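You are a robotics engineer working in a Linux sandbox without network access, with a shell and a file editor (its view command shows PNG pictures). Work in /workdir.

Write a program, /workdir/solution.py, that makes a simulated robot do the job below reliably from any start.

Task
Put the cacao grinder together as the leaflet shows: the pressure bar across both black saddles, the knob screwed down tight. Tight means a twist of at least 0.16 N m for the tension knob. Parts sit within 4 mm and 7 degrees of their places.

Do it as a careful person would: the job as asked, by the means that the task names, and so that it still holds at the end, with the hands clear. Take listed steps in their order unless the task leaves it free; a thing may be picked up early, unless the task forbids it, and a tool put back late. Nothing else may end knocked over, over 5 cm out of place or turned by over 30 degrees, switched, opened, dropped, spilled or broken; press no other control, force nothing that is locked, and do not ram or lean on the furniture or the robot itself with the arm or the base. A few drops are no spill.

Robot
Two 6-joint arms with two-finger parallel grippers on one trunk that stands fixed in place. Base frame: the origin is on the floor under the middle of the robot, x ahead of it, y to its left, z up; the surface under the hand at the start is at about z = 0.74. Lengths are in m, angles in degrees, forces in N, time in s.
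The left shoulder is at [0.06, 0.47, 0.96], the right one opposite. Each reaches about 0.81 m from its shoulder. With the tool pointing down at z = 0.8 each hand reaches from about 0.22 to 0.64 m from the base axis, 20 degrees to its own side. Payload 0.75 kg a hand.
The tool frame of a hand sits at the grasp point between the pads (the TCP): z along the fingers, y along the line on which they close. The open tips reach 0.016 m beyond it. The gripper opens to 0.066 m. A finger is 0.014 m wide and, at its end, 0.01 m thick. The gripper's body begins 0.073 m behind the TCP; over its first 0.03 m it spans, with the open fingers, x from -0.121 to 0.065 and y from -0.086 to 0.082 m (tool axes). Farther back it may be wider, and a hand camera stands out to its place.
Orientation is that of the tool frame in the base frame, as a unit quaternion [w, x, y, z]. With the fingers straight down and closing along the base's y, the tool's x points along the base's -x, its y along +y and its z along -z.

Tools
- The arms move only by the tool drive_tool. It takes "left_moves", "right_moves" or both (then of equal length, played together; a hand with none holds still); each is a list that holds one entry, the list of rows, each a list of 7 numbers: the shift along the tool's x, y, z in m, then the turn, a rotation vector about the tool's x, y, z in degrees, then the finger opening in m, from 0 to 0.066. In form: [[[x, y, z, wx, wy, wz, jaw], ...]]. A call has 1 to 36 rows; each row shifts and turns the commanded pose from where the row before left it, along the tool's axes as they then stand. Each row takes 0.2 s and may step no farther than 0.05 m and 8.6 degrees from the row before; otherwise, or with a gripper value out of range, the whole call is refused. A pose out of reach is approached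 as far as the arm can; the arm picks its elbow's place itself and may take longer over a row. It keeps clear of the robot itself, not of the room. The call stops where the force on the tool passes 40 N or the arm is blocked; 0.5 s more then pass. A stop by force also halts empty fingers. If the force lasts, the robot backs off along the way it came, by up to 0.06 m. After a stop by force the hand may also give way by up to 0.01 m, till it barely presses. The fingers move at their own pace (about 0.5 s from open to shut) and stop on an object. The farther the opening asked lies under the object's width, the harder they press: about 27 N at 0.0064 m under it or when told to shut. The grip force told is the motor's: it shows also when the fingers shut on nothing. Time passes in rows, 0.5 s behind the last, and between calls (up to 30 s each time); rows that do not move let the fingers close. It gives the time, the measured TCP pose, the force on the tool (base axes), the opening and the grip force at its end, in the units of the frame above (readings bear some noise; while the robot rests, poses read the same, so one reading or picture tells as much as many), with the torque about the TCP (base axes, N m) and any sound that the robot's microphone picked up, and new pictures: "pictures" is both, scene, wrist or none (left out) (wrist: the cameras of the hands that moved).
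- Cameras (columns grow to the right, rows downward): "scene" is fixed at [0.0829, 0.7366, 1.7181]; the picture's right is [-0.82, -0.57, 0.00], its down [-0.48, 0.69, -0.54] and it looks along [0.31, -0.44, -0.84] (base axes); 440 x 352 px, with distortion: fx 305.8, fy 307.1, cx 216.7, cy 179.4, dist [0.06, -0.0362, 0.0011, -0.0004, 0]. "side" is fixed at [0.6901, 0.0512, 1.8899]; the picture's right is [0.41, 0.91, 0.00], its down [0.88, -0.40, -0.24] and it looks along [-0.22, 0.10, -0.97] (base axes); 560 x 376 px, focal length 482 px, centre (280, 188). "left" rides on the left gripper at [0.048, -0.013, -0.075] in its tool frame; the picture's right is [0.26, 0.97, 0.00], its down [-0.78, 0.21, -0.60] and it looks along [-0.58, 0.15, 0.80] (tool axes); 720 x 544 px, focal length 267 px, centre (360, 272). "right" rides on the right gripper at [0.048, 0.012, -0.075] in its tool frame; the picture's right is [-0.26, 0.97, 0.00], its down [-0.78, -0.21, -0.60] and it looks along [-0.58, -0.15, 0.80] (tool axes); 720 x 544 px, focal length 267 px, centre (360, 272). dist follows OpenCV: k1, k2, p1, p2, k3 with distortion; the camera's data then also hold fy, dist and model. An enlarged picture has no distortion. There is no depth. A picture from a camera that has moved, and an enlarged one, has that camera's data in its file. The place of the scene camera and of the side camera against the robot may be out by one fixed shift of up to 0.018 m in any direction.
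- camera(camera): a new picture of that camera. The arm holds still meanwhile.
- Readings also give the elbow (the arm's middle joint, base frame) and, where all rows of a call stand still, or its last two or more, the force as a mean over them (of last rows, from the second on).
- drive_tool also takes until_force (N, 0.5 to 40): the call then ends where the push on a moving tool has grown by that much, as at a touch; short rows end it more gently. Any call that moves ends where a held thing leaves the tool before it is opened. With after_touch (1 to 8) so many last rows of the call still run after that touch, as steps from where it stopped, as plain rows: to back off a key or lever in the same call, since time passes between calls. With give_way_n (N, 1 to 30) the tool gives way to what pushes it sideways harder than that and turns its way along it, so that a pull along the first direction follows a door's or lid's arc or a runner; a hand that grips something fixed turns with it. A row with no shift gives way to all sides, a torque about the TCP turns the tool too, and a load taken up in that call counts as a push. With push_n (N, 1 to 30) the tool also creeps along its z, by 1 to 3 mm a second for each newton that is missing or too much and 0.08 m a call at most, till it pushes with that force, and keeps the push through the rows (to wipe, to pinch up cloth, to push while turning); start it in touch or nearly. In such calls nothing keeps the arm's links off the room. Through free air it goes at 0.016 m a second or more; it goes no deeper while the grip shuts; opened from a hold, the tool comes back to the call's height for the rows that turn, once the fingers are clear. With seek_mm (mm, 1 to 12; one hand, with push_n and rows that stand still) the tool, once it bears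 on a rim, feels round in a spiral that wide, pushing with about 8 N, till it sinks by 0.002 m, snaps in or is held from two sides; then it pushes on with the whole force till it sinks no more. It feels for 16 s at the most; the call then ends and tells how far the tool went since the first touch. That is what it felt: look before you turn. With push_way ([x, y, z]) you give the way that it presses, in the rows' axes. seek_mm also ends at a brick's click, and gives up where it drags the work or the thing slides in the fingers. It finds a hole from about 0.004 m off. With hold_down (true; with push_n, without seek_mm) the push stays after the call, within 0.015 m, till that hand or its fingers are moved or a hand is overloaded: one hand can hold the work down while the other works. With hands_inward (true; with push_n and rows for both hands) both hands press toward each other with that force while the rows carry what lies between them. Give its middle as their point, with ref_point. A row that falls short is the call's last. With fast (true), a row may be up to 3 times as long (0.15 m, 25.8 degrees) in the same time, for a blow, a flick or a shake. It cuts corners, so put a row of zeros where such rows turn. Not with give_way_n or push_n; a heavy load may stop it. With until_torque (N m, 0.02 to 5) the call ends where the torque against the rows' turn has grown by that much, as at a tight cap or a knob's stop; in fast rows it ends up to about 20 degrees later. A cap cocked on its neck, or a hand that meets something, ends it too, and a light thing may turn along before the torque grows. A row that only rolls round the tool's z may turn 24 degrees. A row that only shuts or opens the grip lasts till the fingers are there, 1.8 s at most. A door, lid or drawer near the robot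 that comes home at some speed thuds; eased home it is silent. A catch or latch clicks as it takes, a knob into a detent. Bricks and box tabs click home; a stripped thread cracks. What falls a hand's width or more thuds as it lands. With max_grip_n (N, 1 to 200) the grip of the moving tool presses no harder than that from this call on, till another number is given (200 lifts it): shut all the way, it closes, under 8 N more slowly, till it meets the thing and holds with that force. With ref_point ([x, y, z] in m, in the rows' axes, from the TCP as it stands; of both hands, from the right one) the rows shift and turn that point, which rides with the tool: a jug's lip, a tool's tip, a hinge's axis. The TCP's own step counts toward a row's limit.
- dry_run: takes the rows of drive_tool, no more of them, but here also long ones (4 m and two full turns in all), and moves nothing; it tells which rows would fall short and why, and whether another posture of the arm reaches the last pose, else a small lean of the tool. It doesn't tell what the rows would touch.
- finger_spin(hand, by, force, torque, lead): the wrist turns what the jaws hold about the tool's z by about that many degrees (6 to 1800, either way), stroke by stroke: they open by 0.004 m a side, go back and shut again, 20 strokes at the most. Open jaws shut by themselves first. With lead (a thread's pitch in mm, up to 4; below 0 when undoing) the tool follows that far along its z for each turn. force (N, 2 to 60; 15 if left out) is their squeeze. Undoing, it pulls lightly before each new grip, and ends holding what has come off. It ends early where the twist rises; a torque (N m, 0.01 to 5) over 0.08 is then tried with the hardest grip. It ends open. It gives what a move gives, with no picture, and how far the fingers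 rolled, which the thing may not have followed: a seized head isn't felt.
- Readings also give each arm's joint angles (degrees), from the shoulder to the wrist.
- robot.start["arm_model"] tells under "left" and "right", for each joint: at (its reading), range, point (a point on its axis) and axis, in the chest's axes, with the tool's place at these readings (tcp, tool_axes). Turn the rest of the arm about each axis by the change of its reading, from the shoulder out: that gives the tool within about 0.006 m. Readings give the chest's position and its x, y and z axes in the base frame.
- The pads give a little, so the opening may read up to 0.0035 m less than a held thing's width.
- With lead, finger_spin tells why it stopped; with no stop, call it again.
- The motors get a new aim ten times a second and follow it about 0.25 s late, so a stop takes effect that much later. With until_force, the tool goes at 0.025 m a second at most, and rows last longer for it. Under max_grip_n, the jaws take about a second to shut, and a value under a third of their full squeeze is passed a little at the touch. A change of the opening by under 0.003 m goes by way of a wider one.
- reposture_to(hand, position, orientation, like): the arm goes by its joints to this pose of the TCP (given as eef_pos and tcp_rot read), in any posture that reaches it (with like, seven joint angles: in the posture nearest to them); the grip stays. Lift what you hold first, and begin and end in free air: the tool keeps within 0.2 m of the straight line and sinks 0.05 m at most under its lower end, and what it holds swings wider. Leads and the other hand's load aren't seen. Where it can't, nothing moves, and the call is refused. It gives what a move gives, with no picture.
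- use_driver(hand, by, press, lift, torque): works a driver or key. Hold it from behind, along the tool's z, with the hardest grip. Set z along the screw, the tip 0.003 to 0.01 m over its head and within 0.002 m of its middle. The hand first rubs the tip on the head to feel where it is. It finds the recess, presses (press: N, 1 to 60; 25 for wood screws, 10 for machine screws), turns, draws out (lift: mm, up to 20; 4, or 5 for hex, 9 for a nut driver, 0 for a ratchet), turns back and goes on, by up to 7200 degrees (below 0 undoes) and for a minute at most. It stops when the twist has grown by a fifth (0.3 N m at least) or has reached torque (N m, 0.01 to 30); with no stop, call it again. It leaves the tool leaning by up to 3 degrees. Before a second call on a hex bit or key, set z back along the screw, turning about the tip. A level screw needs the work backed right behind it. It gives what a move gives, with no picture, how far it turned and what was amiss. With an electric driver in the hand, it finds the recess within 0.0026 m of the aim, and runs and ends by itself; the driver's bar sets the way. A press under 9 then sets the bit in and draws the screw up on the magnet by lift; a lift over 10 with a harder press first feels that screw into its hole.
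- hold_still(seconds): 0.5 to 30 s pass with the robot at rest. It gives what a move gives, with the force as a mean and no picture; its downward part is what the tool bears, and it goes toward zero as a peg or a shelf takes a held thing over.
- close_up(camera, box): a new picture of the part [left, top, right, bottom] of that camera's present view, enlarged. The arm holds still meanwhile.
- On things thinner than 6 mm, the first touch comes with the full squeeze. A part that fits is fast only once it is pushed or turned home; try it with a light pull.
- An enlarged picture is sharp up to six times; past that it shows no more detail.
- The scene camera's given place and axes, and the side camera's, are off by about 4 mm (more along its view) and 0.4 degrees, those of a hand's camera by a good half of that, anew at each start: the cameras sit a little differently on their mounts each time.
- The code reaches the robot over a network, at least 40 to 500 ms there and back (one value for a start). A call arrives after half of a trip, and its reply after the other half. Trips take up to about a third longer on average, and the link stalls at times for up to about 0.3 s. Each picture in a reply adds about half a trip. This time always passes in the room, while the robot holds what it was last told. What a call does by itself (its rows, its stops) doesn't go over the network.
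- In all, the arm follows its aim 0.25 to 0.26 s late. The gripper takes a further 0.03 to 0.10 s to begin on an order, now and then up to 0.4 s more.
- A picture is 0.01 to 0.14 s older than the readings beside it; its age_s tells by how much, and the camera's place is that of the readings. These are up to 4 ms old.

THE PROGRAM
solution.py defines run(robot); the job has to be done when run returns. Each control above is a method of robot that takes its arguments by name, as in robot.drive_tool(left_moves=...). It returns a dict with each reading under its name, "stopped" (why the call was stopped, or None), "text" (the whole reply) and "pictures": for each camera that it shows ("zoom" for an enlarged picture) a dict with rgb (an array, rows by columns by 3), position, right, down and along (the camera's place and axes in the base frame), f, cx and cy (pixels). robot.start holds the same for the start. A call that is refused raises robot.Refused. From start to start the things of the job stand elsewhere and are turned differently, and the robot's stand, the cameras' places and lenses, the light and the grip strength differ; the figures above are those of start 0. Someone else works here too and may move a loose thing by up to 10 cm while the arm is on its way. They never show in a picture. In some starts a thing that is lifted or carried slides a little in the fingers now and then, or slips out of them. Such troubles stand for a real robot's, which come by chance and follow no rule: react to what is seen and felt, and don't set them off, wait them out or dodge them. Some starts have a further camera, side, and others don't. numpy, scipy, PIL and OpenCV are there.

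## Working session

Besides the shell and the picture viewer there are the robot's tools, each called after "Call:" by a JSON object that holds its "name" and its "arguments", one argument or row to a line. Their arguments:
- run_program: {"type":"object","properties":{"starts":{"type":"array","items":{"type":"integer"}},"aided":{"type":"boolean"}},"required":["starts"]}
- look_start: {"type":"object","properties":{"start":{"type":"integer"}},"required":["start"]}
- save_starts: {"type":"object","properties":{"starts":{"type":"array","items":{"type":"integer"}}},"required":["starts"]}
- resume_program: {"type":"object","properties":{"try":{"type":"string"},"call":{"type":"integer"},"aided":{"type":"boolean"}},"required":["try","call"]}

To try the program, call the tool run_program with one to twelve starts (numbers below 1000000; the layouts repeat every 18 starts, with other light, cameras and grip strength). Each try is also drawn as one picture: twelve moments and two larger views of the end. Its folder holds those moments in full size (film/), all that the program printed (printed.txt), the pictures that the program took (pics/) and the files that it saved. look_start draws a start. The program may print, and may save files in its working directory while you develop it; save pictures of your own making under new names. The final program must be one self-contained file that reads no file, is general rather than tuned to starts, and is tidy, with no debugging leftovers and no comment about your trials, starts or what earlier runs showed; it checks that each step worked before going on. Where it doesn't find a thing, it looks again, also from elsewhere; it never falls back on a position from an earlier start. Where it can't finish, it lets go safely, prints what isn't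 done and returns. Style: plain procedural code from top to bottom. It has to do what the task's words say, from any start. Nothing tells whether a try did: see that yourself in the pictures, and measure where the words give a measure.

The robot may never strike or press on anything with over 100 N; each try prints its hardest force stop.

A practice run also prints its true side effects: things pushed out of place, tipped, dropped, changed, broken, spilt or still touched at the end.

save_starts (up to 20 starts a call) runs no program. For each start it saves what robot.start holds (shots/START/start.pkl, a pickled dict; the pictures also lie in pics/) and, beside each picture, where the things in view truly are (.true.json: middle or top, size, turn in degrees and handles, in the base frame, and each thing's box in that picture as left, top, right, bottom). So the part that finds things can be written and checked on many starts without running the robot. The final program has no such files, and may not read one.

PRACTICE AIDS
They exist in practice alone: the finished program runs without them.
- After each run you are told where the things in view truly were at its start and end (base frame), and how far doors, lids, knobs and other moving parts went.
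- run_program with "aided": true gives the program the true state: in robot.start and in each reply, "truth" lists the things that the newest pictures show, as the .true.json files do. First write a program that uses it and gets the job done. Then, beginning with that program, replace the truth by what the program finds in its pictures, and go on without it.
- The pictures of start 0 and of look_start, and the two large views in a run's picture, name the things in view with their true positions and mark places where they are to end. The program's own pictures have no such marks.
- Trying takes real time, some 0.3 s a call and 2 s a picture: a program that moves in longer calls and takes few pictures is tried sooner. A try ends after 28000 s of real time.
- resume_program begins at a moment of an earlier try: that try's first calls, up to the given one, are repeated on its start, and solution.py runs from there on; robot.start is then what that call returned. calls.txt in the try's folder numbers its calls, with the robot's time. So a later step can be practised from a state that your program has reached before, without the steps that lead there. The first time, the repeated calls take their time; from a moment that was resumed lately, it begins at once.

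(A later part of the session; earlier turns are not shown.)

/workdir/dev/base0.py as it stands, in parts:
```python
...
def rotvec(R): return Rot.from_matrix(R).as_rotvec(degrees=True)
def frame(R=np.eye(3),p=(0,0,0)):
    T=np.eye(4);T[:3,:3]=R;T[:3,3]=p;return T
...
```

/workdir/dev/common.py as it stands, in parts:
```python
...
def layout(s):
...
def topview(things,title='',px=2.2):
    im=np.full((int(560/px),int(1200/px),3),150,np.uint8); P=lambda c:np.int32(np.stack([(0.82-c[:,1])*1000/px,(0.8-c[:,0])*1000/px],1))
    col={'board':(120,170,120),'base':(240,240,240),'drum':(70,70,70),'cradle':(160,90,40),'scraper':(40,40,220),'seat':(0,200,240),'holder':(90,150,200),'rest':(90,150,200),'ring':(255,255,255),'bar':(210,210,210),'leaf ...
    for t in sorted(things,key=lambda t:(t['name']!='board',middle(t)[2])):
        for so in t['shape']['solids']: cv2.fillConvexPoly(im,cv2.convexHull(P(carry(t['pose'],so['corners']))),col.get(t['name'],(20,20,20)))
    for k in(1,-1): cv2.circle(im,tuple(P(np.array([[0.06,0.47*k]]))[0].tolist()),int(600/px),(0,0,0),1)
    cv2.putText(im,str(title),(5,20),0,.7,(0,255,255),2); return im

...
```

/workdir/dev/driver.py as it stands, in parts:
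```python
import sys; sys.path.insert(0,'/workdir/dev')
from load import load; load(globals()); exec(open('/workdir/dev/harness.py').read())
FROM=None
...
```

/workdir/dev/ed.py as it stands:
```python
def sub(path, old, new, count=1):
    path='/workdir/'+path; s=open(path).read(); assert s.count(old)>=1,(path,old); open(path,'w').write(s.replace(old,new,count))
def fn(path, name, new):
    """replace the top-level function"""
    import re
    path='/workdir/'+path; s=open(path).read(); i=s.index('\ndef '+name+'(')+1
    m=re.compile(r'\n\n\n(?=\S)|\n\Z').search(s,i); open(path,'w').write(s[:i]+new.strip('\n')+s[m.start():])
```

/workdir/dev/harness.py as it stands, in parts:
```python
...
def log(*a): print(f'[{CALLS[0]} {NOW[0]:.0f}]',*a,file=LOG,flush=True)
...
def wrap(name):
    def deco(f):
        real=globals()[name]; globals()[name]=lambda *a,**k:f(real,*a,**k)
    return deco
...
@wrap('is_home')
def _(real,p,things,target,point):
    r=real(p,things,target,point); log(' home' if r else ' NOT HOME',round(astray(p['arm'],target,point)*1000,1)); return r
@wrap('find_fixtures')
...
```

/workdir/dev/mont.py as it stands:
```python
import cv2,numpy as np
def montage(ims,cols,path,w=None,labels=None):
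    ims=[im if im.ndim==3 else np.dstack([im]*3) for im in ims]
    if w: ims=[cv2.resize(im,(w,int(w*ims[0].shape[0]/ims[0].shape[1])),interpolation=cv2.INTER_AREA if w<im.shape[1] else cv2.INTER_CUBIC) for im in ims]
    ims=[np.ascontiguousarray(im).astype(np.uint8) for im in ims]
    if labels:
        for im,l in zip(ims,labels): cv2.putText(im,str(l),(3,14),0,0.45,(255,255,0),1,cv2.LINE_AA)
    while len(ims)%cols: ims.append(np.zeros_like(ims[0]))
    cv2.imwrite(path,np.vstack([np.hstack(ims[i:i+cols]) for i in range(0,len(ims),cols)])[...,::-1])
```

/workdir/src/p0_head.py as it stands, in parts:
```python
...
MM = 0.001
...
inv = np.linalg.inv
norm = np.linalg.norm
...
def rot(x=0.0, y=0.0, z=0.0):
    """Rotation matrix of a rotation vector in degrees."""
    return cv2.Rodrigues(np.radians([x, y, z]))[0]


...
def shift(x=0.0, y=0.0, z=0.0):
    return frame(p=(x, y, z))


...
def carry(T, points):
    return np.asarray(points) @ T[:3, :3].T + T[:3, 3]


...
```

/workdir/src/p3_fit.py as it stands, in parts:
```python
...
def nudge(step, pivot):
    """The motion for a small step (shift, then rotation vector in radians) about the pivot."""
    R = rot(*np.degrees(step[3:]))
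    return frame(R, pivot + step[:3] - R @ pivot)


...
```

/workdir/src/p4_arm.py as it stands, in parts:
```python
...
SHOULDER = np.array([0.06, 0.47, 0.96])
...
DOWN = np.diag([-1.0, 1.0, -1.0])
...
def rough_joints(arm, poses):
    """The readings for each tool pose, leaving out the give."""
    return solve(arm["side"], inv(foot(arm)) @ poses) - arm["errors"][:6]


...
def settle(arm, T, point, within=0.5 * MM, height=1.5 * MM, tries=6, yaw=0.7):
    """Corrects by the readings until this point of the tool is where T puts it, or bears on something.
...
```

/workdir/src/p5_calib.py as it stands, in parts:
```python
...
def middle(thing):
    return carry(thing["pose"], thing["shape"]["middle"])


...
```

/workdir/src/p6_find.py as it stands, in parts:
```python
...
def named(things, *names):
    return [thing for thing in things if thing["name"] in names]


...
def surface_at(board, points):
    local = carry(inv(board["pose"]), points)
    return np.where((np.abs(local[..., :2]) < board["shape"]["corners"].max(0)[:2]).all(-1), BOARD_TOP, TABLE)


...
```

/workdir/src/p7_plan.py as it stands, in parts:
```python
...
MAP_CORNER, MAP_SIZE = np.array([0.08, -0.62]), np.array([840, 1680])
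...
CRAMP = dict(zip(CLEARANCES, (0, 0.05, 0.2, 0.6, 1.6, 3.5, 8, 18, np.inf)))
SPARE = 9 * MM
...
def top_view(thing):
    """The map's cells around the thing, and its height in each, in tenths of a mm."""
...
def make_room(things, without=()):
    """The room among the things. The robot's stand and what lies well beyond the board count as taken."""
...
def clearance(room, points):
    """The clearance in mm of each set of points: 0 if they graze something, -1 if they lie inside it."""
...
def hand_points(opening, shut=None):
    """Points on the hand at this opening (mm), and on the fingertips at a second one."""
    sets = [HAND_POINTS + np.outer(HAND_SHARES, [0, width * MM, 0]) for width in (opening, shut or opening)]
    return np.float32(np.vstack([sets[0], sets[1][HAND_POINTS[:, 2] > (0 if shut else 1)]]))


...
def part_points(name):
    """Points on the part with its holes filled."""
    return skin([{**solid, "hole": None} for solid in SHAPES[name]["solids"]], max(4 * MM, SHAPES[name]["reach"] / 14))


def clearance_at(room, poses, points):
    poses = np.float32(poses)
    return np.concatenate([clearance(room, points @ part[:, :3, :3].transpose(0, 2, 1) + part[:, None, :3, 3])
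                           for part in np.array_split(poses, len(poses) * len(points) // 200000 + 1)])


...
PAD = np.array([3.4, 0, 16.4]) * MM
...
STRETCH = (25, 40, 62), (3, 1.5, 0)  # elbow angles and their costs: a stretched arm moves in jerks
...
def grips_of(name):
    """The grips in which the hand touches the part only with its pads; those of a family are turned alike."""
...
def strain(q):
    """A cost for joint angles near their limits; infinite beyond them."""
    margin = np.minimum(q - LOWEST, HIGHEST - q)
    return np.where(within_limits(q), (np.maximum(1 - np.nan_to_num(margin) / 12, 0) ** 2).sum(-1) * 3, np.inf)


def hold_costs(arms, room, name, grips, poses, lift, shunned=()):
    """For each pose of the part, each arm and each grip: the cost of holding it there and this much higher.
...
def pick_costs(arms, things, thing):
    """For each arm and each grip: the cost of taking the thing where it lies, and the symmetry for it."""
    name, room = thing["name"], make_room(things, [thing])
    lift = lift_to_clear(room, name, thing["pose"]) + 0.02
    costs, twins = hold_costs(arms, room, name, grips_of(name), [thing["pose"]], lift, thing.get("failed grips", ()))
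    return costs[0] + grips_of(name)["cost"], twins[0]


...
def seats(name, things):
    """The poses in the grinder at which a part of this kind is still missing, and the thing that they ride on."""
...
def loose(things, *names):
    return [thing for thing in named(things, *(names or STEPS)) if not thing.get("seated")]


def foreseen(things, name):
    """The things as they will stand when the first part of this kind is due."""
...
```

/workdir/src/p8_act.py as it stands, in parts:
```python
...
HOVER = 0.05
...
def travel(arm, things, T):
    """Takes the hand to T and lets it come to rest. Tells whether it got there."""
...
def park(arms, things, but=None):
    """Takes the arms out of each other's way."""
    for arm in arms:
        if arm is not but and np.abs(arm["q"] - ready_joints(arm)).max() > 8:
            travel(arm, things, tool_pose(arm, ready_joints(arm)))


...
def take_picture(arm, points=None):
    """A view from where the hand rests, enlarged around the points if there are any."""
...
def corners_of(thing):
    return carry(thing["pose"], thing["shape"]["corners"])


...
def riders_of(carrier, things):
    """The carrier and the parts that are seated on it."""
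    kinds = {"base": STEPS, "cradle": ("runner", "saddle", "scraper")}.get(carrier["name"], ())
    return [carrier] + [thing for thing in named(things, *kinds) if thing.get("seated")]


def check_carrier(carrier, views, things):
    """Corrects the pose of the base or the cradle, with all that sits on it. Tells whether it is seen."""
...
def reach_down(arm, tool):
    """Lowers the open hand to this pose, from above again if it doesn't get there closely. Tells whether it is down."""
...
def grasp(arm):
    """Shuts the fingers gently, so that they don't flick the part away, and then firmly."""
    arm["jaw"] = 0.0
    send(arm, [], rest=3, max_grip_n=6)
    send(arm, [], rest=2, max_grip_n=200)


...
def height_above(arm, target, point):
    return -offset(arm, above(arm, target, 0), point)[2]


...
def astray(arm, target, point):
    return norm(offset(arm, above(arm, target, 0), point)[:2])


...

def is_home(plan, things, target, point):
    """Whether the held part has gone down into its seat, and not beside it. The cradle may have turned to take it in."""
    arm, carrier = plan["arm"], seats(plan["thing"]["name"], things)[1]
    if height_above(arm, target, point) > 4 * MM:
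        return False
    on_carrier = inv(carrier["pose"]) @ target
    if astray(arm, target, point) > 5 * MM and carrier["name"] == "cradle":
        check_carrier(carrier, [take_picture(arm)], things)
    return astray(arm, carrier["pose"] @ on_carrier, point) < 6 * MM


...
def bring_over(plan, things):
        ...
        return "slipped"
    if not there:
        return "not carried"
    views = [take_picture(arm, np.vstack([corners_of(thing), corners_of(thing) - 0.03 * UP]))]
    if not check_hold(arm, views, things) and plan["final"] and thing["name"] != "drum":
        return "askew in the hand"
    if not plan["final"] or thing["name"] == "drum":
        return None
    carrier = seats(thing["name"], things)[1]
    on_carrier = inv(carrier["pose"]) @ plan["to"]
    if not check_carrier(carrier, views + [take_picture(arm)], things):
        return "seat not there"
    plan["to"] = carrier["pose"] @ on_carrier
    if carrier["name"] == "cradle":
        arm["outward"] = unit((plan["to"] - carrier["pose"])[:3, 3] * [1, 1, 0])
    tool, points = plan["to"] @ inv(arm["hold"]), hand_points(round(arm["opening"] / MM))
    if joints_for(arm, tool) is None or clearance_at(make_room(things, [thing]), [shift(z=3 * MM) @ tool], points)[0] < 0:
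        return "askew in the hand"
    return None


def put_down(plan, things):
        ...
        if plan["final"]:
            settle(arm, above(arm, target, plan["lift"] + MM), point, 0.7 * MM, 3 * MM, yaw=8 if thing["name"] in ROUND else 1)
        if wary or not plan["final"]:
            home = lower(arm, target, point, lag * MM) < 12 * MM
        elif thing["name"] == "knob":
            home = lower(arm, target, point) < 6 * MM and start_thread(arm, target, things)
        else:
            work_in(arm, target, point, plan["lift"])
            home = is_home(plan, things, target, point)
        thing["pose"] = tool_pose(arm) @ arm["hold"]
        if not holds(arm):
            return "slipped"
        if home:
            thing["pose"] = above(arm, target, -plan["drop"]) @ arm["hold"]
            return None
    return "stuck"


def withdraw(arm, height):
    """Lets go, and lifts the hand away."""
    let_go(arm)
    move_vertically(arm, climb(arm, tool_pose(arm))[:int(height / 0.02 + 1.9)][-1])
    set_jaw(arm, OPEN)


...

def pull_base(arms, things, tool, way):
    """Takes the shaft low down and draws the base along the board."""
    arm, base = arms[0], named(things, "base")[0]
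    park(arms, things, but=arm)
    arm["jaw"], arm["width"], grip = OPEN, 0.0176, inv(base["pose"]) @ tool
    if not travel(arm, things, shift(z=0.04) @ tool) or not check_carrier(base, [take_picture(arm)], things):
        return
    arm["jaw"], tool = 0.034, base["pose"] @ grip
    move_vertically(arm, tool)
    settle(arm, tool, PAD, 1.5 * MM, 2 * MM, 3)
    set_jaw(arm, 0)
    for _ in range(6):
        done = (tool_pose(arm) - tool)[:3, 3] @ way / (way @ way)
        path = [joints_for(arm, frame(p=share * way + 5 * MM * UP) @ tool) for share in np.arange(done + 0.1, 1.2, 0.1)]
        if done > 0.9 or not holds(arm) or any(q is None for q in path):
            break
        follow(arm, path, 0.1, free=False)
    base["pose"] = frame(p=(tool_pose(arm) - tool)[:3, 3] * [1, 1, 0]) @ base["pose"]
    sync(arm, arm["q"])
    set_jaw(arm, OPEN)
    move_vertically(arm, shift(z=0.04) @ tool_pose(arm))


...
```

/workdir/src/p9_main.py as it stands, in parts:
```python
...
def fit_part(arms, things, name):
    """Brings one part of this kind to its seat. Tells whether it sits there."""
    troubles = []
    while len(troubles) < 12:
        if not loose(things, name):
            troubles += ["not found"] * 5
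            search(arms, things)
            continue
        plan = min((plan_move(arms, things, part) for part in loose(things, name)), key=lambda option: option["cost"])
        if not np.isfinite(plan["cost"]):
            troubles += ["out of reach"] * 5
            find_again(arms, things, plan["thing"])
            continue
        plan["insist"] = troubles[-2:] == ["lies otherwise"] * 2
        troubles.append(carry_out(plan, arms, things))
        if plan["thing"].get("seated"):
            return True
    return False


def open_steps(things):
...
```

```bash
cd /workdir && grep -i "carrier" runs/039_start33/log.txt | cut -c1-170 | head -30; cat dev/common.py | head -90; cat dev/g1.py
```

```text
[97 187]   carrier base [0.5 0.1 0.9] [-0.2 -0.1  0.2] True
[198 386]   carrier base [0.4 0.8 0.4] [-0.1 -0.1 -0.1] True
[236 446]   carrier base [-2.4 -1.1 -0.1] [ 0.  -0.   0.7] True
[273 505]   carrier cradle [-1.2  1.5 -0.9] [-0.2 -0.1 -0. ] True
[289 525]   carrier cradle [-0.4 -0.2 -0.2] [-0.1  0.  -1.5] True
[298 538]   carrier cradle [-0.4  0.2 -0. ] [0.  0.  0.2] True
[329 590]   carrier cradle [-0.3 -1.4  0.1] [ 0.3 -0.  -1.6] True
[359 635]   carrier cradle [ 0.3 -0.  -0.5] [ 0.  -0.1  1. ] True
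[412 730]   carrier cradle [0.4 1.3 0.3] [-0.3  0.1  0.1] True
[452 795]   carrier cradle [-0.5 -0.8 -0.2] [ 0.2 -0.2 -1. ] True
[539 945]   carrier cradle [-0.2 -0.1  0.2] [ 0.1  0.1 -0.2] True
[601 1042]   carrier base [ 1.   0.6 -0.1] [ 0.1 -0.   0. ] True
[636 1099]   carrier base [0.4 0.6 0.5] [-0.1  0.1 -0.3] True
[663 1146]   carrier base [ 0.1 -0.4  0.1] [-0.1  0.1  0. ] True
[701 1207]   carrier base [-0.9 -0.4 -0.5] [ 0.1 -0.1  0. ] True
[727 1250]   carrier base [0.5 0.8 0.3] [-0. -0.  0.] True
import sys,glob,pickle,json,time,os
os.environ.setdefault('OPENBLAS_NUM_THREADS','1')
sys.path.insert(0,'/workdir/dev')
from mont import montage
def _load(g,upto='q'):
    for f in sorted(glob.glob('/workdir/src/p*.py')):
        if os.path.basename(f)<upto: exec(compile(open(f).read(),f,'exec'),g)
_load(globals())
np.set_printoptions(precision=3,suppress=True,linewidth=200)
def draw(view,scene,blockers=(),im=None,col=(255,0,255),most=1500,r=1):
    im=view['rgb'].copy() if im is None else im
    P,t,o,ol=seen_edges(view,scene,list(blockers)+view.get('blockers',[]),most)
    for u,k in zip(project(view,P),ol): cv2.circle(im,(int(u[0]*16),int(u[1]*16)),int(r*12),col if k else (0,255,255),-1,cv2.LINE_AA,4)
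    return im
def survey(s):
    f=sorted(glob.glob(f'/workdir/runs/*_start{s}/survey.pkl'))[0]
    V,E,T=pickle.load(open(f,'rb'))
    arms={h:{'hand':h,'side':1 if h=='left' else -1,'errors':USUAL_ERRORS.copy(),'eye':E[h],'load':0.0} for h in E}
    views=[]
    for i,(h,q,o,p) in enumerate(V):
        sv=lambda p:solve(arms[h]['side'],make_view(p)['pose']@inv(E[h]))
        arms[h]['q']=q+sv(p)-sv(V[i-i%3][3]); arms[h]['opening']=o; views.append(hand_view(arms[h],p))
    for a in arms.values():
        own=[v for v in views[::3] if v['arm'] is a]; find_fingers(a,own)
        for v in views: place_view(v)
        balance_colours(a,own)
    return arms,views
sys.path.insert(0,'/workdir')
def truth(s):
    T={}
    for f in glob.glob(f'/workdir/shots/{s%18}/pics/*.true.json'):
        for t in json.load(open(f))['things']: T[(t['name'],tuple(t['centre']))]=t
    return sorted(T.values(),key=lambda t:t['name'])
def big_truth(s):
    T={t['name'].split()[-1]:t for t in truth(s)}
    return [{'name':n,'shape':SHAPES[n],'pose':frame(rot(z=T[n]['yaw']),(*T[n]['centre'][:2],0.754))} for n in('base','drum','cradle')]

def calibrated(s):
    arms,views=survey(s); E,P=pickle.load(open(f'/workdir/dev/cal/{s}.pkl','rb')); things=big_truth(s)+[make_thing('board',None)]
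    for h in arms: arms[h]['errors']=E[h]
    for t,T in zip(things,P): t['pose']=T
    for v in views: place_view(v)
    return arms,views,things

def small_truth(s,things):
    T0=big_truth(s); A=np.array([t['pose'][:2,3] for t in T0]); B=np.array([t['pose'][:2,3] for t in things[:3]])
    a,b=A-A.mean(0),B-B.mean(0); th=np.degrees(np.arctan2((a[:,0]*b[:,1]-a[:,1]*b[:,0]).sum(),(a*b).sum())); R=rot(z=th)
    M=frame(R,np.r_[B.mean(0),0]-R@np.r_[A.mean(0),0])
    return [(t['name'].split()[-1],carry(M,t['centre']),t) for t in truth(s) if t['name'].split()[-1] in('ring','seat','spring','knob','runner','saddle','scraper','bar','holder','rest')]

def layout(s):
    E,P=pickle.load(open(f'/workdir/dev/cal/{s}.pkl','rb'))
    arms=[{'hand':h,'side':1 if h=='left' else -1,'errors':E[h],'load':0.0} for h in('left','right')]
    things=[{'name':n,'pose':T,'shape':sh or SHAPES[n]} for n,T,sh in pickle.load(open(f'/workdir/dev/cal/things{s}.pkl','rb'))]
    TR=small_truth(s,things); b=named(things,'board')[0]
    things=[x for x in things if x['name'] not in('spring','runner') or min(norm(middle(x)-c) for n,c,t in TR if n==x['name'])<0.012]
    for n,c,t in TR:
        if min([norm(middle(x)-c) for x in named(things,n)],default=9)>0.015:
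            R=rot(z=t['yaw'])@(rot(y=90) if n=='runner' else np.eye(3)); things.append(make_thing(n,frame(R,c-R@SHAPES[n]['middle'])))
    for x in things:
        if x['name'] in GRIPS and x['name'] not in('drum','cradle'):
            sh=x['shape']; R=x['pose'][:3,:3]; N=ConvexHull(sh['corners']).equations[:,:3]@R.T; n=N[N[:,2].argmin()]
            if n[2]<-0.99: R=swing(n,-UP)@R
            low=carry(x['pose'],sh['corners']); sf=surface_at(b,low[low[:,2].argmin()])
            if abs(low[:,2].min()-sf)<0.005: x['pose']=resting(sh,R,middle(x),sf)
            if x['name']=='bar': x['pose']=resting(sh,swing(R[:,2],UP*np.sign(R[2,2]))@R,middle(x),surface_at(b,middle(x)))
            low=carry(x['pose'],sh['corners']); x['pose']=shift(z=max(0,(surface_at(b,low)-low[:,2]).max()))@x['pose']
    return arms,things

def case(path):
    V,things,more=pickle.load(open(glob.glob('/workdir/runs/'+path+'*')[0],'rb'))
    for t in things: t.setdefault('shape',SHAPES.get(t['name']))
    views=[{**v,'rgb':cv2.imdecode(v['jpg'],1),'blurred':{},'blockers':[(fingers(round(v['opening']/MM),1.0),v['tool'])]} for v in V]
    return views,things,more
def d6(T,p=None):
    p=np.zeros(3) if p is None else p
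    return f'{((carry(T,p)-p)*1000).round(1)} {rotvec(T).round(1)}'
def rectify(view,T,z,xs,ys,px=0.1):
    X,Y=np.meshgrid(np.arange(*xs,px),np.arange(*ys,px)); P=carry(T,np.dstack([X,Y,0*X+z])*MM); u=project(view,P).astype(np.float32)
    im=cv2.remap(view['rgb'],u[...,0],u[...,1],cv2.INTER_CUBIC)
    for x in range(int(xs[0]),int(xs[1])): cv2.line(im,(int((x-xs[0])/px),0),(int((x-xs[0])/px),14 if x%5==0 else 6),(255,0,0) if x else (0,0,255),1)
    for y in range(int(ys[0]),int(ys[1])): cv2.line(im,(0,int((y-ys[0])/px)),(14 if y%5==0 else 6,int((y-ys[0])/px)),(255,0,0) if y else (0,0,255),1)
    return im
def topview(things,title='',px=2.2):
    im=np.full((int(560/px),int(1200/px),3),150,np.uint8); P=lambda c:np.int32(np.stack([(0.82-c[:,1])*1000/px,(0.8-c[:,0])*1000/px],1))
    col={'board':(120,170,120),'base':(240,240,240),'drum':(70,70,70),'cradle':(160,90,40),'scraper':(40,40,220),'seat':(0,200,240),'holder':(90,150,200),'rest':(90,150,200),'ring':(255,255,255),'bar':(210,210,210),'leaflet':(200,230,230),'runner':(110,90,110),'spring':(255,0,255)}
    for t in sorted(things,key=lambda t:(t['name']!='board',middle(t)[2])):
        for so in t['shape']['solids']: cv2.fillConvexPoly(im,cv2.convexHull(P(carry(t['pose'],so['corners']))),col.get(t['name'],(20,20,20)))
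    for k in(1,-1): cv2.circle(im,tuple(P(np.array([[0.06,0.47*k]]))[0].tolist()),int(600/px),(0,0,0),1)
    cv2.putText(im,str(title),(5,20),0,.7,(0,255,255),2); return im
from common import *
def tilt(T): return round(np.degrees(np.arccos(min(1,-T[2,2]))))*(1 if T[2,0]>0 else -1)
def show(p): return f"{p['arm']['hand'][0]}{p['cost']:.0f} {tilt(p['from']@p['grip'])}/{tilt(p['to']@p['grip'])}"
def lay(p,b):
    x=p['thing']; x['pose']=shift(z=-p['drop'])@p['to']
    if not p['final']:
        sh=x['shape']; N=ConvexHull(sh['corners']).equations[:,:3]@x['pose'][:3,:3].T
        if x['name'] in('seat','ring','spring'): N=np.array([x['pose'][:3,2],-x['pose'][:3,2]])
        x['pose']=resting(sh,swing(N[N[:,2].argmin()],-UP)@x['pose'][:3,:3],middle(x),BOARD_TOP)
for s in map(int,sys.argv[1:]):
    arms,things=layout(s) if s<100 else cp(f'036_start{s-100}'); t0=time.time(); L=[]; b=named(things,'board')[0]; base=named(things,'base')[0]
    r=plan_pull(arms,things)
    if r[2] is not None:
        later,hit,tool=r; L.append(f"PULL {((named(later,'base')[0]['pose']-base['pose'])[:2,3]*1000).round()} {tilt(tool)} q{rough_joints(arms[0],tool).round()}")
        for x in hit:
            p=plan_move(arms,things,x,foreseen(later,x['name'])); L.append('CLEAR '+x['name']+' '+show(p)); lay(p,b)
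        base['pose']=named(later,'base')[0]['pose']
    t1=time.time()-t0
    for k in range(5):
        p=plan_fetch(arms,things)
        if not p: break
        L.append('FETCH '+p['thing']['name']+' '+show(p)); lay(p,b)
    t2=time.time()-t0
    for name in STEPS:
        for k in range(5):
            p=min((plan_move(arms,things,x) for x in loose(things,name)),key=lambda p:p['cost'])
            x=p['thing']
            if not np.isfinite(p['cost']): L.append(f'{name} FAIL@{(middle(x)*1000).round()}'); x['pose']=seats(name,things)[0][0]; break
            if p['cost']>4 or k: L.append(f"{name[:3] if k==0 else '>'} {show(p)}")
            lay(p,b)
            if p['final']: break
        x['seated']=True
    print(s,f'{t1:.0f}/{t2:.0f}/{time.time()-t0:.0f}s',' '.join(L),flush=True)
```

```bash
cd /workdir && cat > /tmp/e.py <<'EOF'
import sys; sys.path.insert(0,'/workdir/dev')
from ed import *
sub('src/p8_act.py','''def pull_base(arms, things, tool, way):''','''def square_cradle(plan, arms, things):
    """Swings the cradle, which has play on the shaft, square to the base by the scraper that was just set in."""
    arm, scraper = plan["arm"], plan["thing"]
    base, cradle = named(things, "base")[0], named(things, "cradle")[0]
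    park(arms, things, but=arm)
    for _ in range(3):
        there = travel(arm, things, shift(z=HOVER) @ scraper["pose"] @ plan["grip"])
        seen = there and check_carrier(cradle, [take_picture(arm), take_picture(arm, corners_of(cradle))], things)
        yaw = (rotvec(base["pose"] @ inv(cradle["pose"]))[2] + 90) % 180 - 90
        if not seen or abs(yaw) < 1.5:
            return
        tool, arm["jaw"] = scraper["pose"] @ plan["grip"], plan["width"] + SPARE
        if reach_down(arm, tool):
            grasp(arm)
            motion = nudge(np.radians([0, 0, 0, 0, 0, yaw + 0.5 * np.sign(yaw)]), cradle["pose"][:3, 3])
            settle(arm, motion @ tool, PAD, 0.7 * MM, 2 * MM, yaw=1.5)
            for rider in riders_of(cradle, things):
                rider["pose"] = motion @ rider["pose"]
        withdraw(arm, HOVER)


def pull_base(arms, things, tool, way):''')
fn('src/p8_act.py','is_home','''def is_home(plan, things, point):
    """Whether the held part has gone down into its seat, and not beside it. The cradle may have turned to take it in."""
    arm, carrier = plan["arm"], seats(plan["thing"]["name"], things)[1]
    if height_above(arm, plan["to"], point) > 4 * MM:
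        return False
    if astray(arm, plan["to"], point) > 3.5 * MM and carrier["name"] == "cradle":
        follow_carrier(plan, [take_picture(arm)], things)
    return astray(arm, plan["to"], point) < 6 * MM
''')
sub('src/p8_act.py','''def is_home(plan''','''def follow_carrier(plan, views, things):
    """Moves the plan's target along with the thing that it rides on, as the views show that. Tells whether they do."""
    carrier = seats(plan["thing"]["name"], things)[1]
    on_carrier = inv(carrier["pose"]) @ plan["to"]
    seen = check_carrier(carrier, views, things)
    plan["to"] = carrier["pose"] @ on_carrier
    return seen


def is_home(plan''')
sub('src/p8_act.py','''    carrier = seats(thing["name"], things)[1]
    on_carrier = inv(carrier["pose"]) @ plan["to"]
    if not check_carrier(carrier, views + [take_picture(arm)], things):
        return "seat not there"
    plan["to"] = carrier["pose"] @ on_carrier
''','''    if not follow_carrier(plan, views + [take_picture(arm)], things):
        return "seat not there"
    carrier = seats(thing["name"], things)[1]
''')
sub('src/p8_act.py','''            home = is_home(plan, things, target, point)
''','''            home, target = is_home(plan, things, point), plan["to"]
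''')
sub('src/p9_main.py','''        if plan["thing"].get("seated"):
            return True
''','''        if plan["thing"].get("seated"):
            if name == "scraper" and not loose(things, name):
                square_cradle(plan, arms, things)
            return True
''')
sub('dev/harness.py','''def _(real,p,things,target,point):
    r=real(p,things,target,point); log(' home' if r else ' NOT HOME',round(astray(p['arm'],target,point)*1000,1)); return r''','''def _(real,p,things,point):
    r=real(p,things,point); log(' home' if r else ' NOT HOME',round(astray(p['arm'],p['to'],point)*1000,1)); return r
@wrap('square_cradle')
def _(real,p,arms,things):
    y=lambda:round((rotvec(named(things,'base')[0]['pose']@inv(named(things,'cradle')[0]['pose']))[2]+90)%180-90,1)
    y0,c=y(),CALLS[0]; real(p,arms,things); log('SQUARE',y0,'->',y(),CALLS[0]-c)''')
EOF
python /tmp/e.py; cat dev/ed.py dev/brief.sh; cat > dev/t14.py <<'EOF'
from common import *
ims=[]
for s in map(int,sys.argv[1:]):
    arms,things=layout(s); ims.append(topview(things,s,1.3))
    for t in things: print(t['name'],(middle(t)*1000).round(),rotvec(t['pose']).round())
cv2.imwrite('/tmp/a.png',np.vstack(ims)[...,::-1])
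EOF
cd dev && python t14.py 14
```

```text
def sub(path, old, new, count=1):
    path='/workdir/'+path; s=open(path).read(); assert s.count(old)>=1,(path,old); open(path,'w').write(s.replace(old,new,count))
def fn(path, name, new):
    """replace the top-level function"""
    import re
    path='/workdir/'+path; s=open(path).read(); i=s.index('\ndef '+name+'(')+1
    m=re.compile(r'\n\n\n(?=\S)|\n\Z').search(s,i); open(path,'w').write(s[:i]+new.strip('\n')+s[m.start():])
#!/bin/bash
# usage: brief.sh RUN ; only the noteworthy lines
for d in $(ls -d /workdir/runs/$1*); do echo "== $d done=$(grep -c 'DONE.*seated' $d/log.txt) relays=$(grep -c 'PLAN.*relay' $d/log.txt) felt=$(grep -c felt $d/log.txt)"; grep -v "torque grew" $d/log.txt | grep -E -A0 "TROUBLE|GAVE|EXCEPTION|Error|STOPPED|SOUND|END|SCREW|THREAD F|NOT HOME|LAY DOWN|BIG AGAIN|PULL|INSPECT|missing \['|DONE [a-z]+  +(\[|$)" | grep -v "^--" | cut -c1-${2:-150}; done
base [567. 259. 856.] [  0.  -0. -92.]
drum [611. 577. 790.] [-0.  0.  4.]
cradle [596.  42. 784.] [-0. -0. 89.]
board [526. 258. 747.] [ 0.  0. 89.]
leaflet [848. 133. 875.] [0. 0. 0.]
scraper [654. -66. 759.] [79. 39. 42.]
holder [ 602. -104.  774.] [ 0.  0. 89.]
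scraper [ 648. -153.  759.] [ 70. -60. -64.]
seat [377. 198. 758.] [-0. -0. -0.]
seat [444. 410. 758.] [-0. -0.  1.]
knob [409. 128. 766.] [-0.  0. 35.]
bar [395. -42. 759.] [  0.   0. 114.]
runner [377. 463. 780.] [-19.  88.   5.]
runner [420. 606. 780.] [-63.  77.  75.]
saddle [523. -77. 773.] [-0.  0. 99.]
saddle [ 570. -188.  766.] [ 14.  14. -86.]
ring [726. 294. 744.] [-0.  0.  3.]
spring [573. 392. 764.] [ 0. -0.  2.]
```

View /tmp/a.png

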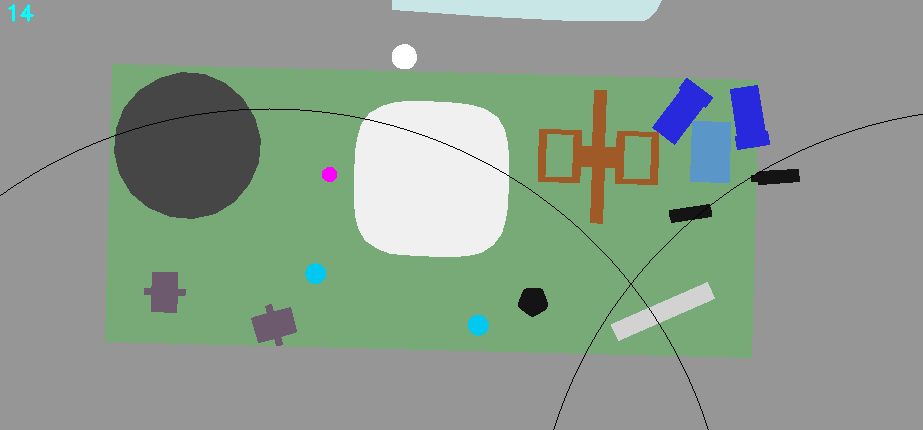

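```bash
cd /workdir && cat >> src/p7_plan.py <<'EOF'


def pressing_poses(thing):
    """Poses of the shut hand in which its fingertips touch a level spot on top of the thing."""
    area, heights = top_view(thing)
    level = (heights > 0) & (heights - cv2.erode(heights, np.ones((9, 9)), borderValue=0) < 20)
    spots = np.argwhere(level[::5, ::5]) * 5
    points = np.column_stack([(spots + [area[0].start, area[1].start]) * MM + MAP_CORNER, heights[tuple(spots.T)] / 1e4])
    turns = [rot(z=heading) @ rot(y=-tilt) @ DOWN @ rot(z=spin) for heading in range(-90, 91, 15)
             for tilt in (15, 25, 35, 45, 55) for spin in (0, 180)]
    return np.array([frame(R, point - R @ (PAD - np.sign(R[2, 0]) * 5 * MM * X)) for R in turns for point in points]).reshape(-1, 4, 4)


def plan_drag(arms, things, thing):
    """How to draw a part that can't be gripped where it lies to a better place, with the fingertips pressed on it.

    Gives the arm, the tool's pose at the touch and the shifts along the way; or None."""
    name, room, board = thing["name"], make_room(things, [thing]), named(things, "board")[0]
    legs = [np.outer([0.01, 0.02, 0.03, 0.04, 0.05], rot(z=heading) @ X) for heading in range(0, 360, 30)]
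    ways = np.array([[frame(p=step) for step in (0 * X, *first, *first[-1] + second)] for first in legs for second in legs
                     if first[0] @ second[0] > -1e-6])
    free = np.array([clearance_at(room, way @ shift(z=2 * MM) @ thing["pose"], part_points(name)) for way in ways])
    level = surface_at(board, middle(thing) + ways[..., :3, 3]) == surface_at(board, middle(thing))
    good = (free >= min(free[0, 0], 1)).all(1) & level.all(1)
    ways, best = ways[good], (np.inf, None)
    ends = hold_costs(arms, room, name, grips_of(name), ways[:, -1] @ thing["pose"], 0.03)[0] + grips_of(name)["cost"]
    ends = ends.min((1, 2), initial=40) + 4 / (2 + free[good, 2:].min(1))
    for arm in arms:
        tools = pressing_poses(thing)
        for way, end in zip(ways[np.argsort(ends)[:12]], np.sort(ends)):
            costs = end + 30 * norm((carry(way[-1], middle(thing)) - SHOULDER * [1, arm["side"], 1])[:2])
            costs += np.interp(tools[:, 2, 2], (-1, -0.69, -0.3), (0, 0.7, 9))
            for step in (shift(z=0.03), *way[::2]):
                q = rough_joints(arm, step @ tools)
                costs += (strain(q) + np.interp(np.nan_to_num(q)[:, 2], *STRETCH)) / 3
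                own = np.flatnonzero(costs < best[0])
                costs[own] += [CRAMP[gap] / 3 for gap in clearance_at(room, step @ tools[own], hand_points(0))]
            if costs.min(initial=np.inf) < best[0]:
                best = costs.min(), (arm, tools[costs.argmin()], way)
    return best[1]
EOF
cat > dev/t15.py <<'EOF'
from common import *
def tilt(T): return round(np.degrees(np.arccos(min(1,-T[2,2]))))*(1 if T[2,0]>0 else -1)
arms,things=layout(14); things=foreseen(things,'scraper'); ims=[]
for x in loose(things,'scraper')[::-1]:
  for k in range(3):
    c=pick_costs(arms,things,x)[0].min(); print('pick',c)
    if c<20: break
    t=time.time(); r=plan_drag(arms,things,x); print(round(time.time()-t,1),'s')
    if r is None: print('none'); break
    arm,tool,way=r; print(arm['hand'],tilt(tool),(carry(inv(x['pose'])@tool,PAD)*1000).round(),(way[[5,10],:2,3]*1000).round().tolist(),rough_joints(arm,tool).round(),clearance_at(make_room(things,[x]),way@tool,hand_points(0)),clearance_at(make_room(things,[x]),way@shift(z=2*MM)@x['pose'],part_points('scraper')))
    x['pose']=way[-1]@x['pose']; ims.append(topview(things,k,2.2))
  x['pose']=seats('scraper',things)[0][0]; x['seated']=True
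cv2.imwrite('/tmp/a.png',np.vstack(ims)[...,::-1])
EOF
cd dev && python t15.py
```

```text
pick inf
0.5 s
none
pick inf
4.3 s
noneTraceback (most recent call last):
  File "/workdir/dev/t15.py", line 13, in <module>
    cv2.imwrite('/tmp/a.png',np.vstack(ims)[...,::-1])
                             ~~~~~~~~~^^^^^
    return _nx.concatenate(arrs, 0, dtype=dtype, casting=casting)
           ~~~~~~~~~~~~~~~^^^^^^^^^^^^^^^^^^^^^^^^^^^^^^^^^^^^^^^
ValueError: need at least one array to concatenate
```

```bash
cd /workdir/dev && cat > t16.py <<'EOF'
from common import *
arms,things=layout(14); things=foreseen(things,'scraper')
for thing in loose(things,'scraper'):
    name, room, board = thing["name"], make_room(things, [thing]), named(things, "board")[0]
    legs = [np.outer([0.01, 0.02, 0.03, 0.04, 0.05], rot(z=heading) @ X) for heading in range(0, 360, 30)]
    print(middle(thing), surface_at(board,middle(thing)))
    for h,l in zip(range(0,360,30),legs):
        print(h,clearance_at(room,[frame(p=s)@shift(z=2*MM)@thing['pose'] for s in (0*X,*l)],part_points(name)),surface_at(board,middle(thing)+l))
    tools=pressing_poses(thing); q=rough_joints(arms[1],tools); ok=np.isfinite(strain(q)); c=clearance_at(room,tools[ok],hand_points(0))
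    print(len(tools),ok.sum(),np.unique(c,return_counts=True)); print(np.sort(q[ok][c>=1][:,2])[::-1][:10])
EOF
python t16.py
```

```text
[ 0.654 -0.066  0.759] 0.754
0 [ 1  5  8 12 20 20] [0.754 0.754 0.754 0.754 0.74 ]
30 [ 1  8 12 20 20 20] [0.754 0.754 0.754 0.754 0.754]
60 [ 1  8 12 20 20 20] [0.754 0.754 0.754 0.754 0.754]
90 [ 1  5 12 20 20 20] [0.754 0.754 0.754 0.754 0.754]
120 [ 1  3  5  8 12 12] [0.754 0.754 0.754 0.754 0.754]
150 [ 1 -1 -1 -1 -1 -1] [0.754 0.754 0.754 0.754 0.754]
180 [ 1 -1 -1 -1 -1 -1] [0.754 0.754 0.754 0.754 0.754]
210 [ 1 -1 -1 -1 -1 -1] [0.754 0.754 0.754 0.754 0.754]
240 [ 1 -1 -1 -1 -1 -1] [0.754 0.754 0.754 0.754 0.754]
270 [ 1 -1 -1 -1 -1 -1] [0.754 0.754 0.754 0.754 0.754]
300 [ 1 -1 -1 -1 -1 -1] [0.754 0.754 0.754 0.754 0.754]
330 [ 1  1  2  3  5 12] [0.754 0.754 0.754 0.754 0.74 ]
8450 845 (array([-1,  0]), array([844,   1]))
[]
[ 0.648 -0.153  0.759] 0.754
0 [ 5  5  5  5  8 12] [0.754 0.754 0.754 0.754 0.74 ]
30 [ 5  1 -1 -1 -1  5] [0.754 0.754 0.754 0.754 0.754]
60 [ 5 -1 -1 -1 -1 -1] [0.754 0.754 0.754 0.754 0.754]
90 [ 5 -1 -1 -1 -1 -1] [0.754 0.754 0.754 0.754 0.754]
120 [ 5 -1 -1 -1 -1 -1] [0.754 0.754 0.754 0.754 0.754]
150 [ 5 -1 -1 -1 -1 -1] [0.754 0.754 0.754 0.754 0.754]
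180 [ 5  3  2  1 -1 -1] [0.754 0.754 0.754 0.754 0.754]
210 [ 5  8 12 12 12 20] [0.754 0.754 0.74  0.74  0.74 ]
240 [ 5 12 20 20 20 20] [0.754 0.74  0.74  0.74  0.74 ]
270 [ 5 12 20 20 20 20] [0.754 0.74  0.74  0.74  0.74 ]
300 [ 5 12 20 20 20 20] [0.754 0.74  0.74  0.74  0.74 ]
330 [ 5  8 12 20 20 20] [0.754 0.754 0.74  0.74  0.74 ]
9230 3047 (array([-1,  0,  1,  2,  3,  5,  8, 12, 20]), array([976,  48,  67,  85, 144, 259, 330, 627, 511]))
[89.143 88.699 88.329 88.303 87.878 87.735 87.493 87.445 87.123 87.034]
```

```bash
cd /workdir/dev && cat > t17.py <<'EOF'
from common import *
arms,things=layout(14); things=foreseen(things,'scraper')
thing=loose(things,'scraper')[0]; room=make_room(things,[thing])
print((carry(thing['pose'],thing['shape']['corners'])*1000).round()[::6].tolist()); h=named(things,'holder')[0]; print((carry(h['pose'],h['shape']['corners'])*1000).round()[::2].tolist())
tools=pressing_poses(thing); q=rough_joints(arms[1],tools); ok=np.isfinite(strain(q)); P=hand_points(0)
R=[]
for T,j in zip(tools[ok],q[ok]):
    W=np.float32(carry(T,P)); c=clearance(room,W[:,None]); bad=c<1
    R.append((bad.sum(),round(np.degrees(np.arctan2(T[1,2],T[0,2]))),round(np.degrees(np.arccos(-T[2,2]))),np.sign(T[2,0]),(carry(T,PAD)*1000).round(),j.round(),(P[bad].mean(0)*1000).round(),(W[bad].mean(0)*1000).round()))
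for r in sorted(R,key=lambda r:r[0])[:12]: print(*r)
print(sorted(set((r[1],r[2],r[3]) for r in R)))
EOF
python t17.py | cut -c1-900
```

```text
[[660.0, -97.0, 754.0], [685.0, -63.0, 768.0]]
[[640.0, -130.0, 754.0], [563.0, -128.0, 754.0], [642.0, -80.0, 754.0], [565.0, -78.0, 754.0]]
2 45 45 -1.0 [674. -94. 772.] [ 28.  64.  48.  31.  26. -38.] [ 16.  20. -22.] [ 635. -106.  790.]
2 45 45 -1.0 [674. -89. 772.] [ 28.  65.  46.  30.  27. -36.] [ 16.  20. -22.] [ 635. -101.  790.]
3 30 35 -1.0 [631. -45. 761.] [38. 68. 37. -3. 40. 11.] [ 18. -24. -31.] [609. -85. 792.]
3 45 45 -1.0 [679. -84. 772.] [ 28.  67.  42.  28.  29. -34.] [ 28.  22. -36.] [ 625. -107.  791.]
4 0 45 -1.0 [626. -57. 762.] [ 45.  69.  40. -41.  44.  69.] [ 19. -26. -36.] [577. -83. 788.]
4 30 35 -1.0 [631. -55. 762.] [37. 66. 41. -3. 37. 11.] [ 14. -18. -21.] [614. -86. 786.]
5 15 35 -1.0 [631. -61. 762.] [ 39.  68.  37. -16.  43.  35.] [ 13. -17. -19.] [608. -85. 785.]
6 15 35 -1.0 [626. -56. 761.] [ 40.  68.  38. -17.  43.  36.] [ 16. -20. -29.] [596. -85. 791.]
6 15 45 -1.0 [630. -46. 762.] [ 42.  65.  48. -35.  30.  54.] [ 23. -25. -39.] [586. -84. 788.]
6 15 45 -1.0 [635. -46. 762.] [ 42.  66.  46. -34.  31.  52.] [ 23. -25. -39.] [591. -84. 788.]
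6 15 45 -1.0 [635. -41. 762.] [ 42.  67.  44. -33.  32.  51.] [ 23. -25. -39.] [591. -79. 788.]
6 30 35 -1.0 [631. -50. 761.] [37. 67. 39. -3. 38. 11.] [ 16. -20. -29.] [609. -86. 791.]
[(0, 45, np.float64(-1.0)), (0, 45, np.float64(1.0)), (0, 55, np.float64(-1.0)), (0, 55, np.float64(1.0)), (15, 35, np.float64(-1.0)), (15, 35, np.float64(1.0)), (15, 45, np.float64(-1.0)), (15, 45, np.float64(1.0)), (15, 55, np.float64(-1.0)), (15, 55, np.float64(1.0)), (30, 35, np.float64(-1.0)), (30, 35, np.float64(1.0)), (30, 45, np.float64(-1.0)), (30, 45, np.float64(1.0)), (45, 35, np.float64(-1.0)), (45, 35, np.float64(1.0)), (45, 45, np.float64(-1.0)), (45, 45, np.float64(1.0)), (45, 55, np.float64(-1.0)), (45, 55, np.float64(1.0)), (60, 35, np.float64(-1.0)), (60, 35, np.float64(1.0)), (60, 45, np.float64(-1.0)), (60, 45, np.float64(1.0)), (60, 55, np.float64(-1.0)), (60, 55, np.float64(1.0)), (75, 55, np.float64(-1.0)), (75, 55, np.float64(1.0))]
```

View /workdir/shots/14/pics/000_side.png

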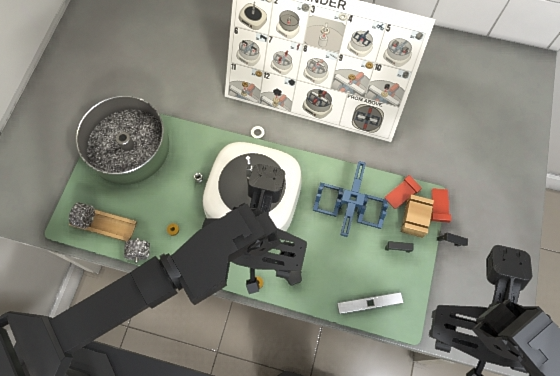

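```bash
cd /workdir && python - <<'EOF'
s=open('src/p7_plan.py').read(); s=s[:s.index('def pressing_poses')]
s+='''def pressing_poses(thing):
    """Poses of the shut hand in which its fingertips touch a level spot on top of the thing."""
    area, heights = top_view(thing)
    level = (heights > 0) & (heights - cv2.erode(heights, np.ones((7, 7)), borderValue=0) < 20)
    spots = np.argwhere(level[::6, ::6]) * 6
    points = np.column_stack([(spots + [area[0].start, area[1].start]) * MM + MAP_CORNER, heights[tuple(spots.T)] / 1e4])
    turns = np.array([frame(rot(z=heading) @ rot(y=-tilt) @ DOWN @ rot(z=spin)) for heading in range(-90, 91, 10)
                      for tilt in (15, 25, 35, 40, 45, 50) for spin in (-30, 0, 30, 150, 180, 210)])
    tips = PAD - np.outer(np.sign(turns[:, 2, 0]), 5 * MM * X)
    return (np.array([frame(p=point) for point in points]).reshape(-1, 1, 4, 4) @ turns @ [frame(p=-tip) for tip in tips]).reshape(-1, 4, 4)


def pressing_costs(arm, room, tools):
    q = rough_joints(arm, tools)
    costs = strain(q) + np.interp(np.nan_to_num(q)[:, 2], *STRETCH) + 2 * tools[:, 2, 1] ** 2
    own = np.flatnonzero(np.isfinite(costs))
    costs[own] += [CRAMP[free] for free in clearance_at(room, tools[own], hand_points(0))]
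    return costs


def plan_drag(arms, things, thing):
    """How to draw a part that can't be gripped where it lies to a better place, with the fingertips pressed on it.

    Gives the arm, the tool's pose at the touch and the shifts along the way; or None."""
    name, room, board = thing["name"], make_room(things, [thing]), named(things, "board")[0]
    legs = [np.outer(np.arange(1, 5) / 100, rot(z=heading) @ X) for heading in range(0, 360, 15)]
    ways = np.array([[frame(p=step) for step in (0 * X, *first, *first[-1] + second)] for first in legs for second in legs[::2]
                     if first[0] @ second[0] > -1e-6])
    free = np.array([clearance_at(room, way @ shift(z=2 * MM) @ thing["pose"], part_points(name)) for way in ways])
    level = surface_at(board, middle(thing) + ways[..., :3, 3]) >= surface_at(board, middle(thing))
    good = (free >= min(free[0, 0], 1)).all(1)
    ways, best = ways[good], (np.inf, None)
    ends = hold_costs(arms, room, name, grips_of(name), ways[:, -1] @ thing["pose"], 0.03)[0] + grips_of(name)["cost"]
    ends = ends.min((1, 2), initial=40) + 4 / (2 + free[good, 2:].min(1)) + 2 * ~level[good].all(1)
    for arm in arms:
        tools = pressing_poses(thing)
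        first = pressing_costs(arm, room, tools) + strain(rough_joints(arm, shift(z=0.03) @ tools))
        chosen = np.argsort(first)[:np.isfinite(first).sum()][:300]
        print(arm["hand"], np.isfinite(first).sum(), np.sort(first)[:5], np.sort(ends)[:8], len(ways))
        for way, end in zip(ways, ends) if len(chosen) else ():
            end += 30 * norm((carry(way[-1], middle(thing)) - SHOULDER * [1, arm["side"], 1])[:2])
            if end < best[0]:
                costs = end + np.mean([first[chosen], *(pressing_costs(arm, room, step @ tools[chosen]) for step in way[2::2])], 0)
                best = min(best, (costs.min(), (arm, tools[chosen[costs.argmin()]], way)), key=lambda pair: pair[0])
    print(best[0])
    return best[1]
'''
open('src/p7_plan.py','w').write(s)
EOF
cd dev && sed -i 's/way\[\[5,10\]/way[[4,8]/' t15.py && python t15.py
```

```text
pick inf
left 0 [inf inf inf inf inf] [2.22  2.22  2.22  2.22  2.22  2.27  2.27  2.293] 72
right 10905 [0. 0. 0. 0. 0.] [2.22  2.22  2.22  2.22  2.22  2.27  2.27  2.293] 72
19.946119638789156
8.3 s
right -50 [11.  6. 52.] [[-35.0, -20.0], [-69.0, -40.0]] [ 18.  55.  72.  75.  32. -99.] [20 20 20 20 20 20 20 20 20] [ 5  8 12 12 12 20 20 20 20]
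pick 0.03838915736593106
pick inf
left 0 [inf inf inf inf inf] [8.137 8.243 8.415 8.634 8.753 8.818 9.192 9.289] 74
right 17 [ 6.233  7.526 10.222 13.338 13.423] [8.137 8.243 8.415 8.634 8.753 8.818 9.192 9.289] 74
35.265154063344994
2.6 s
right -45 [6. 5. 8.] [[-28.0, 28.0], [-63.0, 48.0]] [ 43.  68.  42. -36.  36.  88.] [ 1  5 12 12 12 20 20 20 20] [ 1  1  2  1  2  5  8 12 12]
pick 7.419426159122723
```

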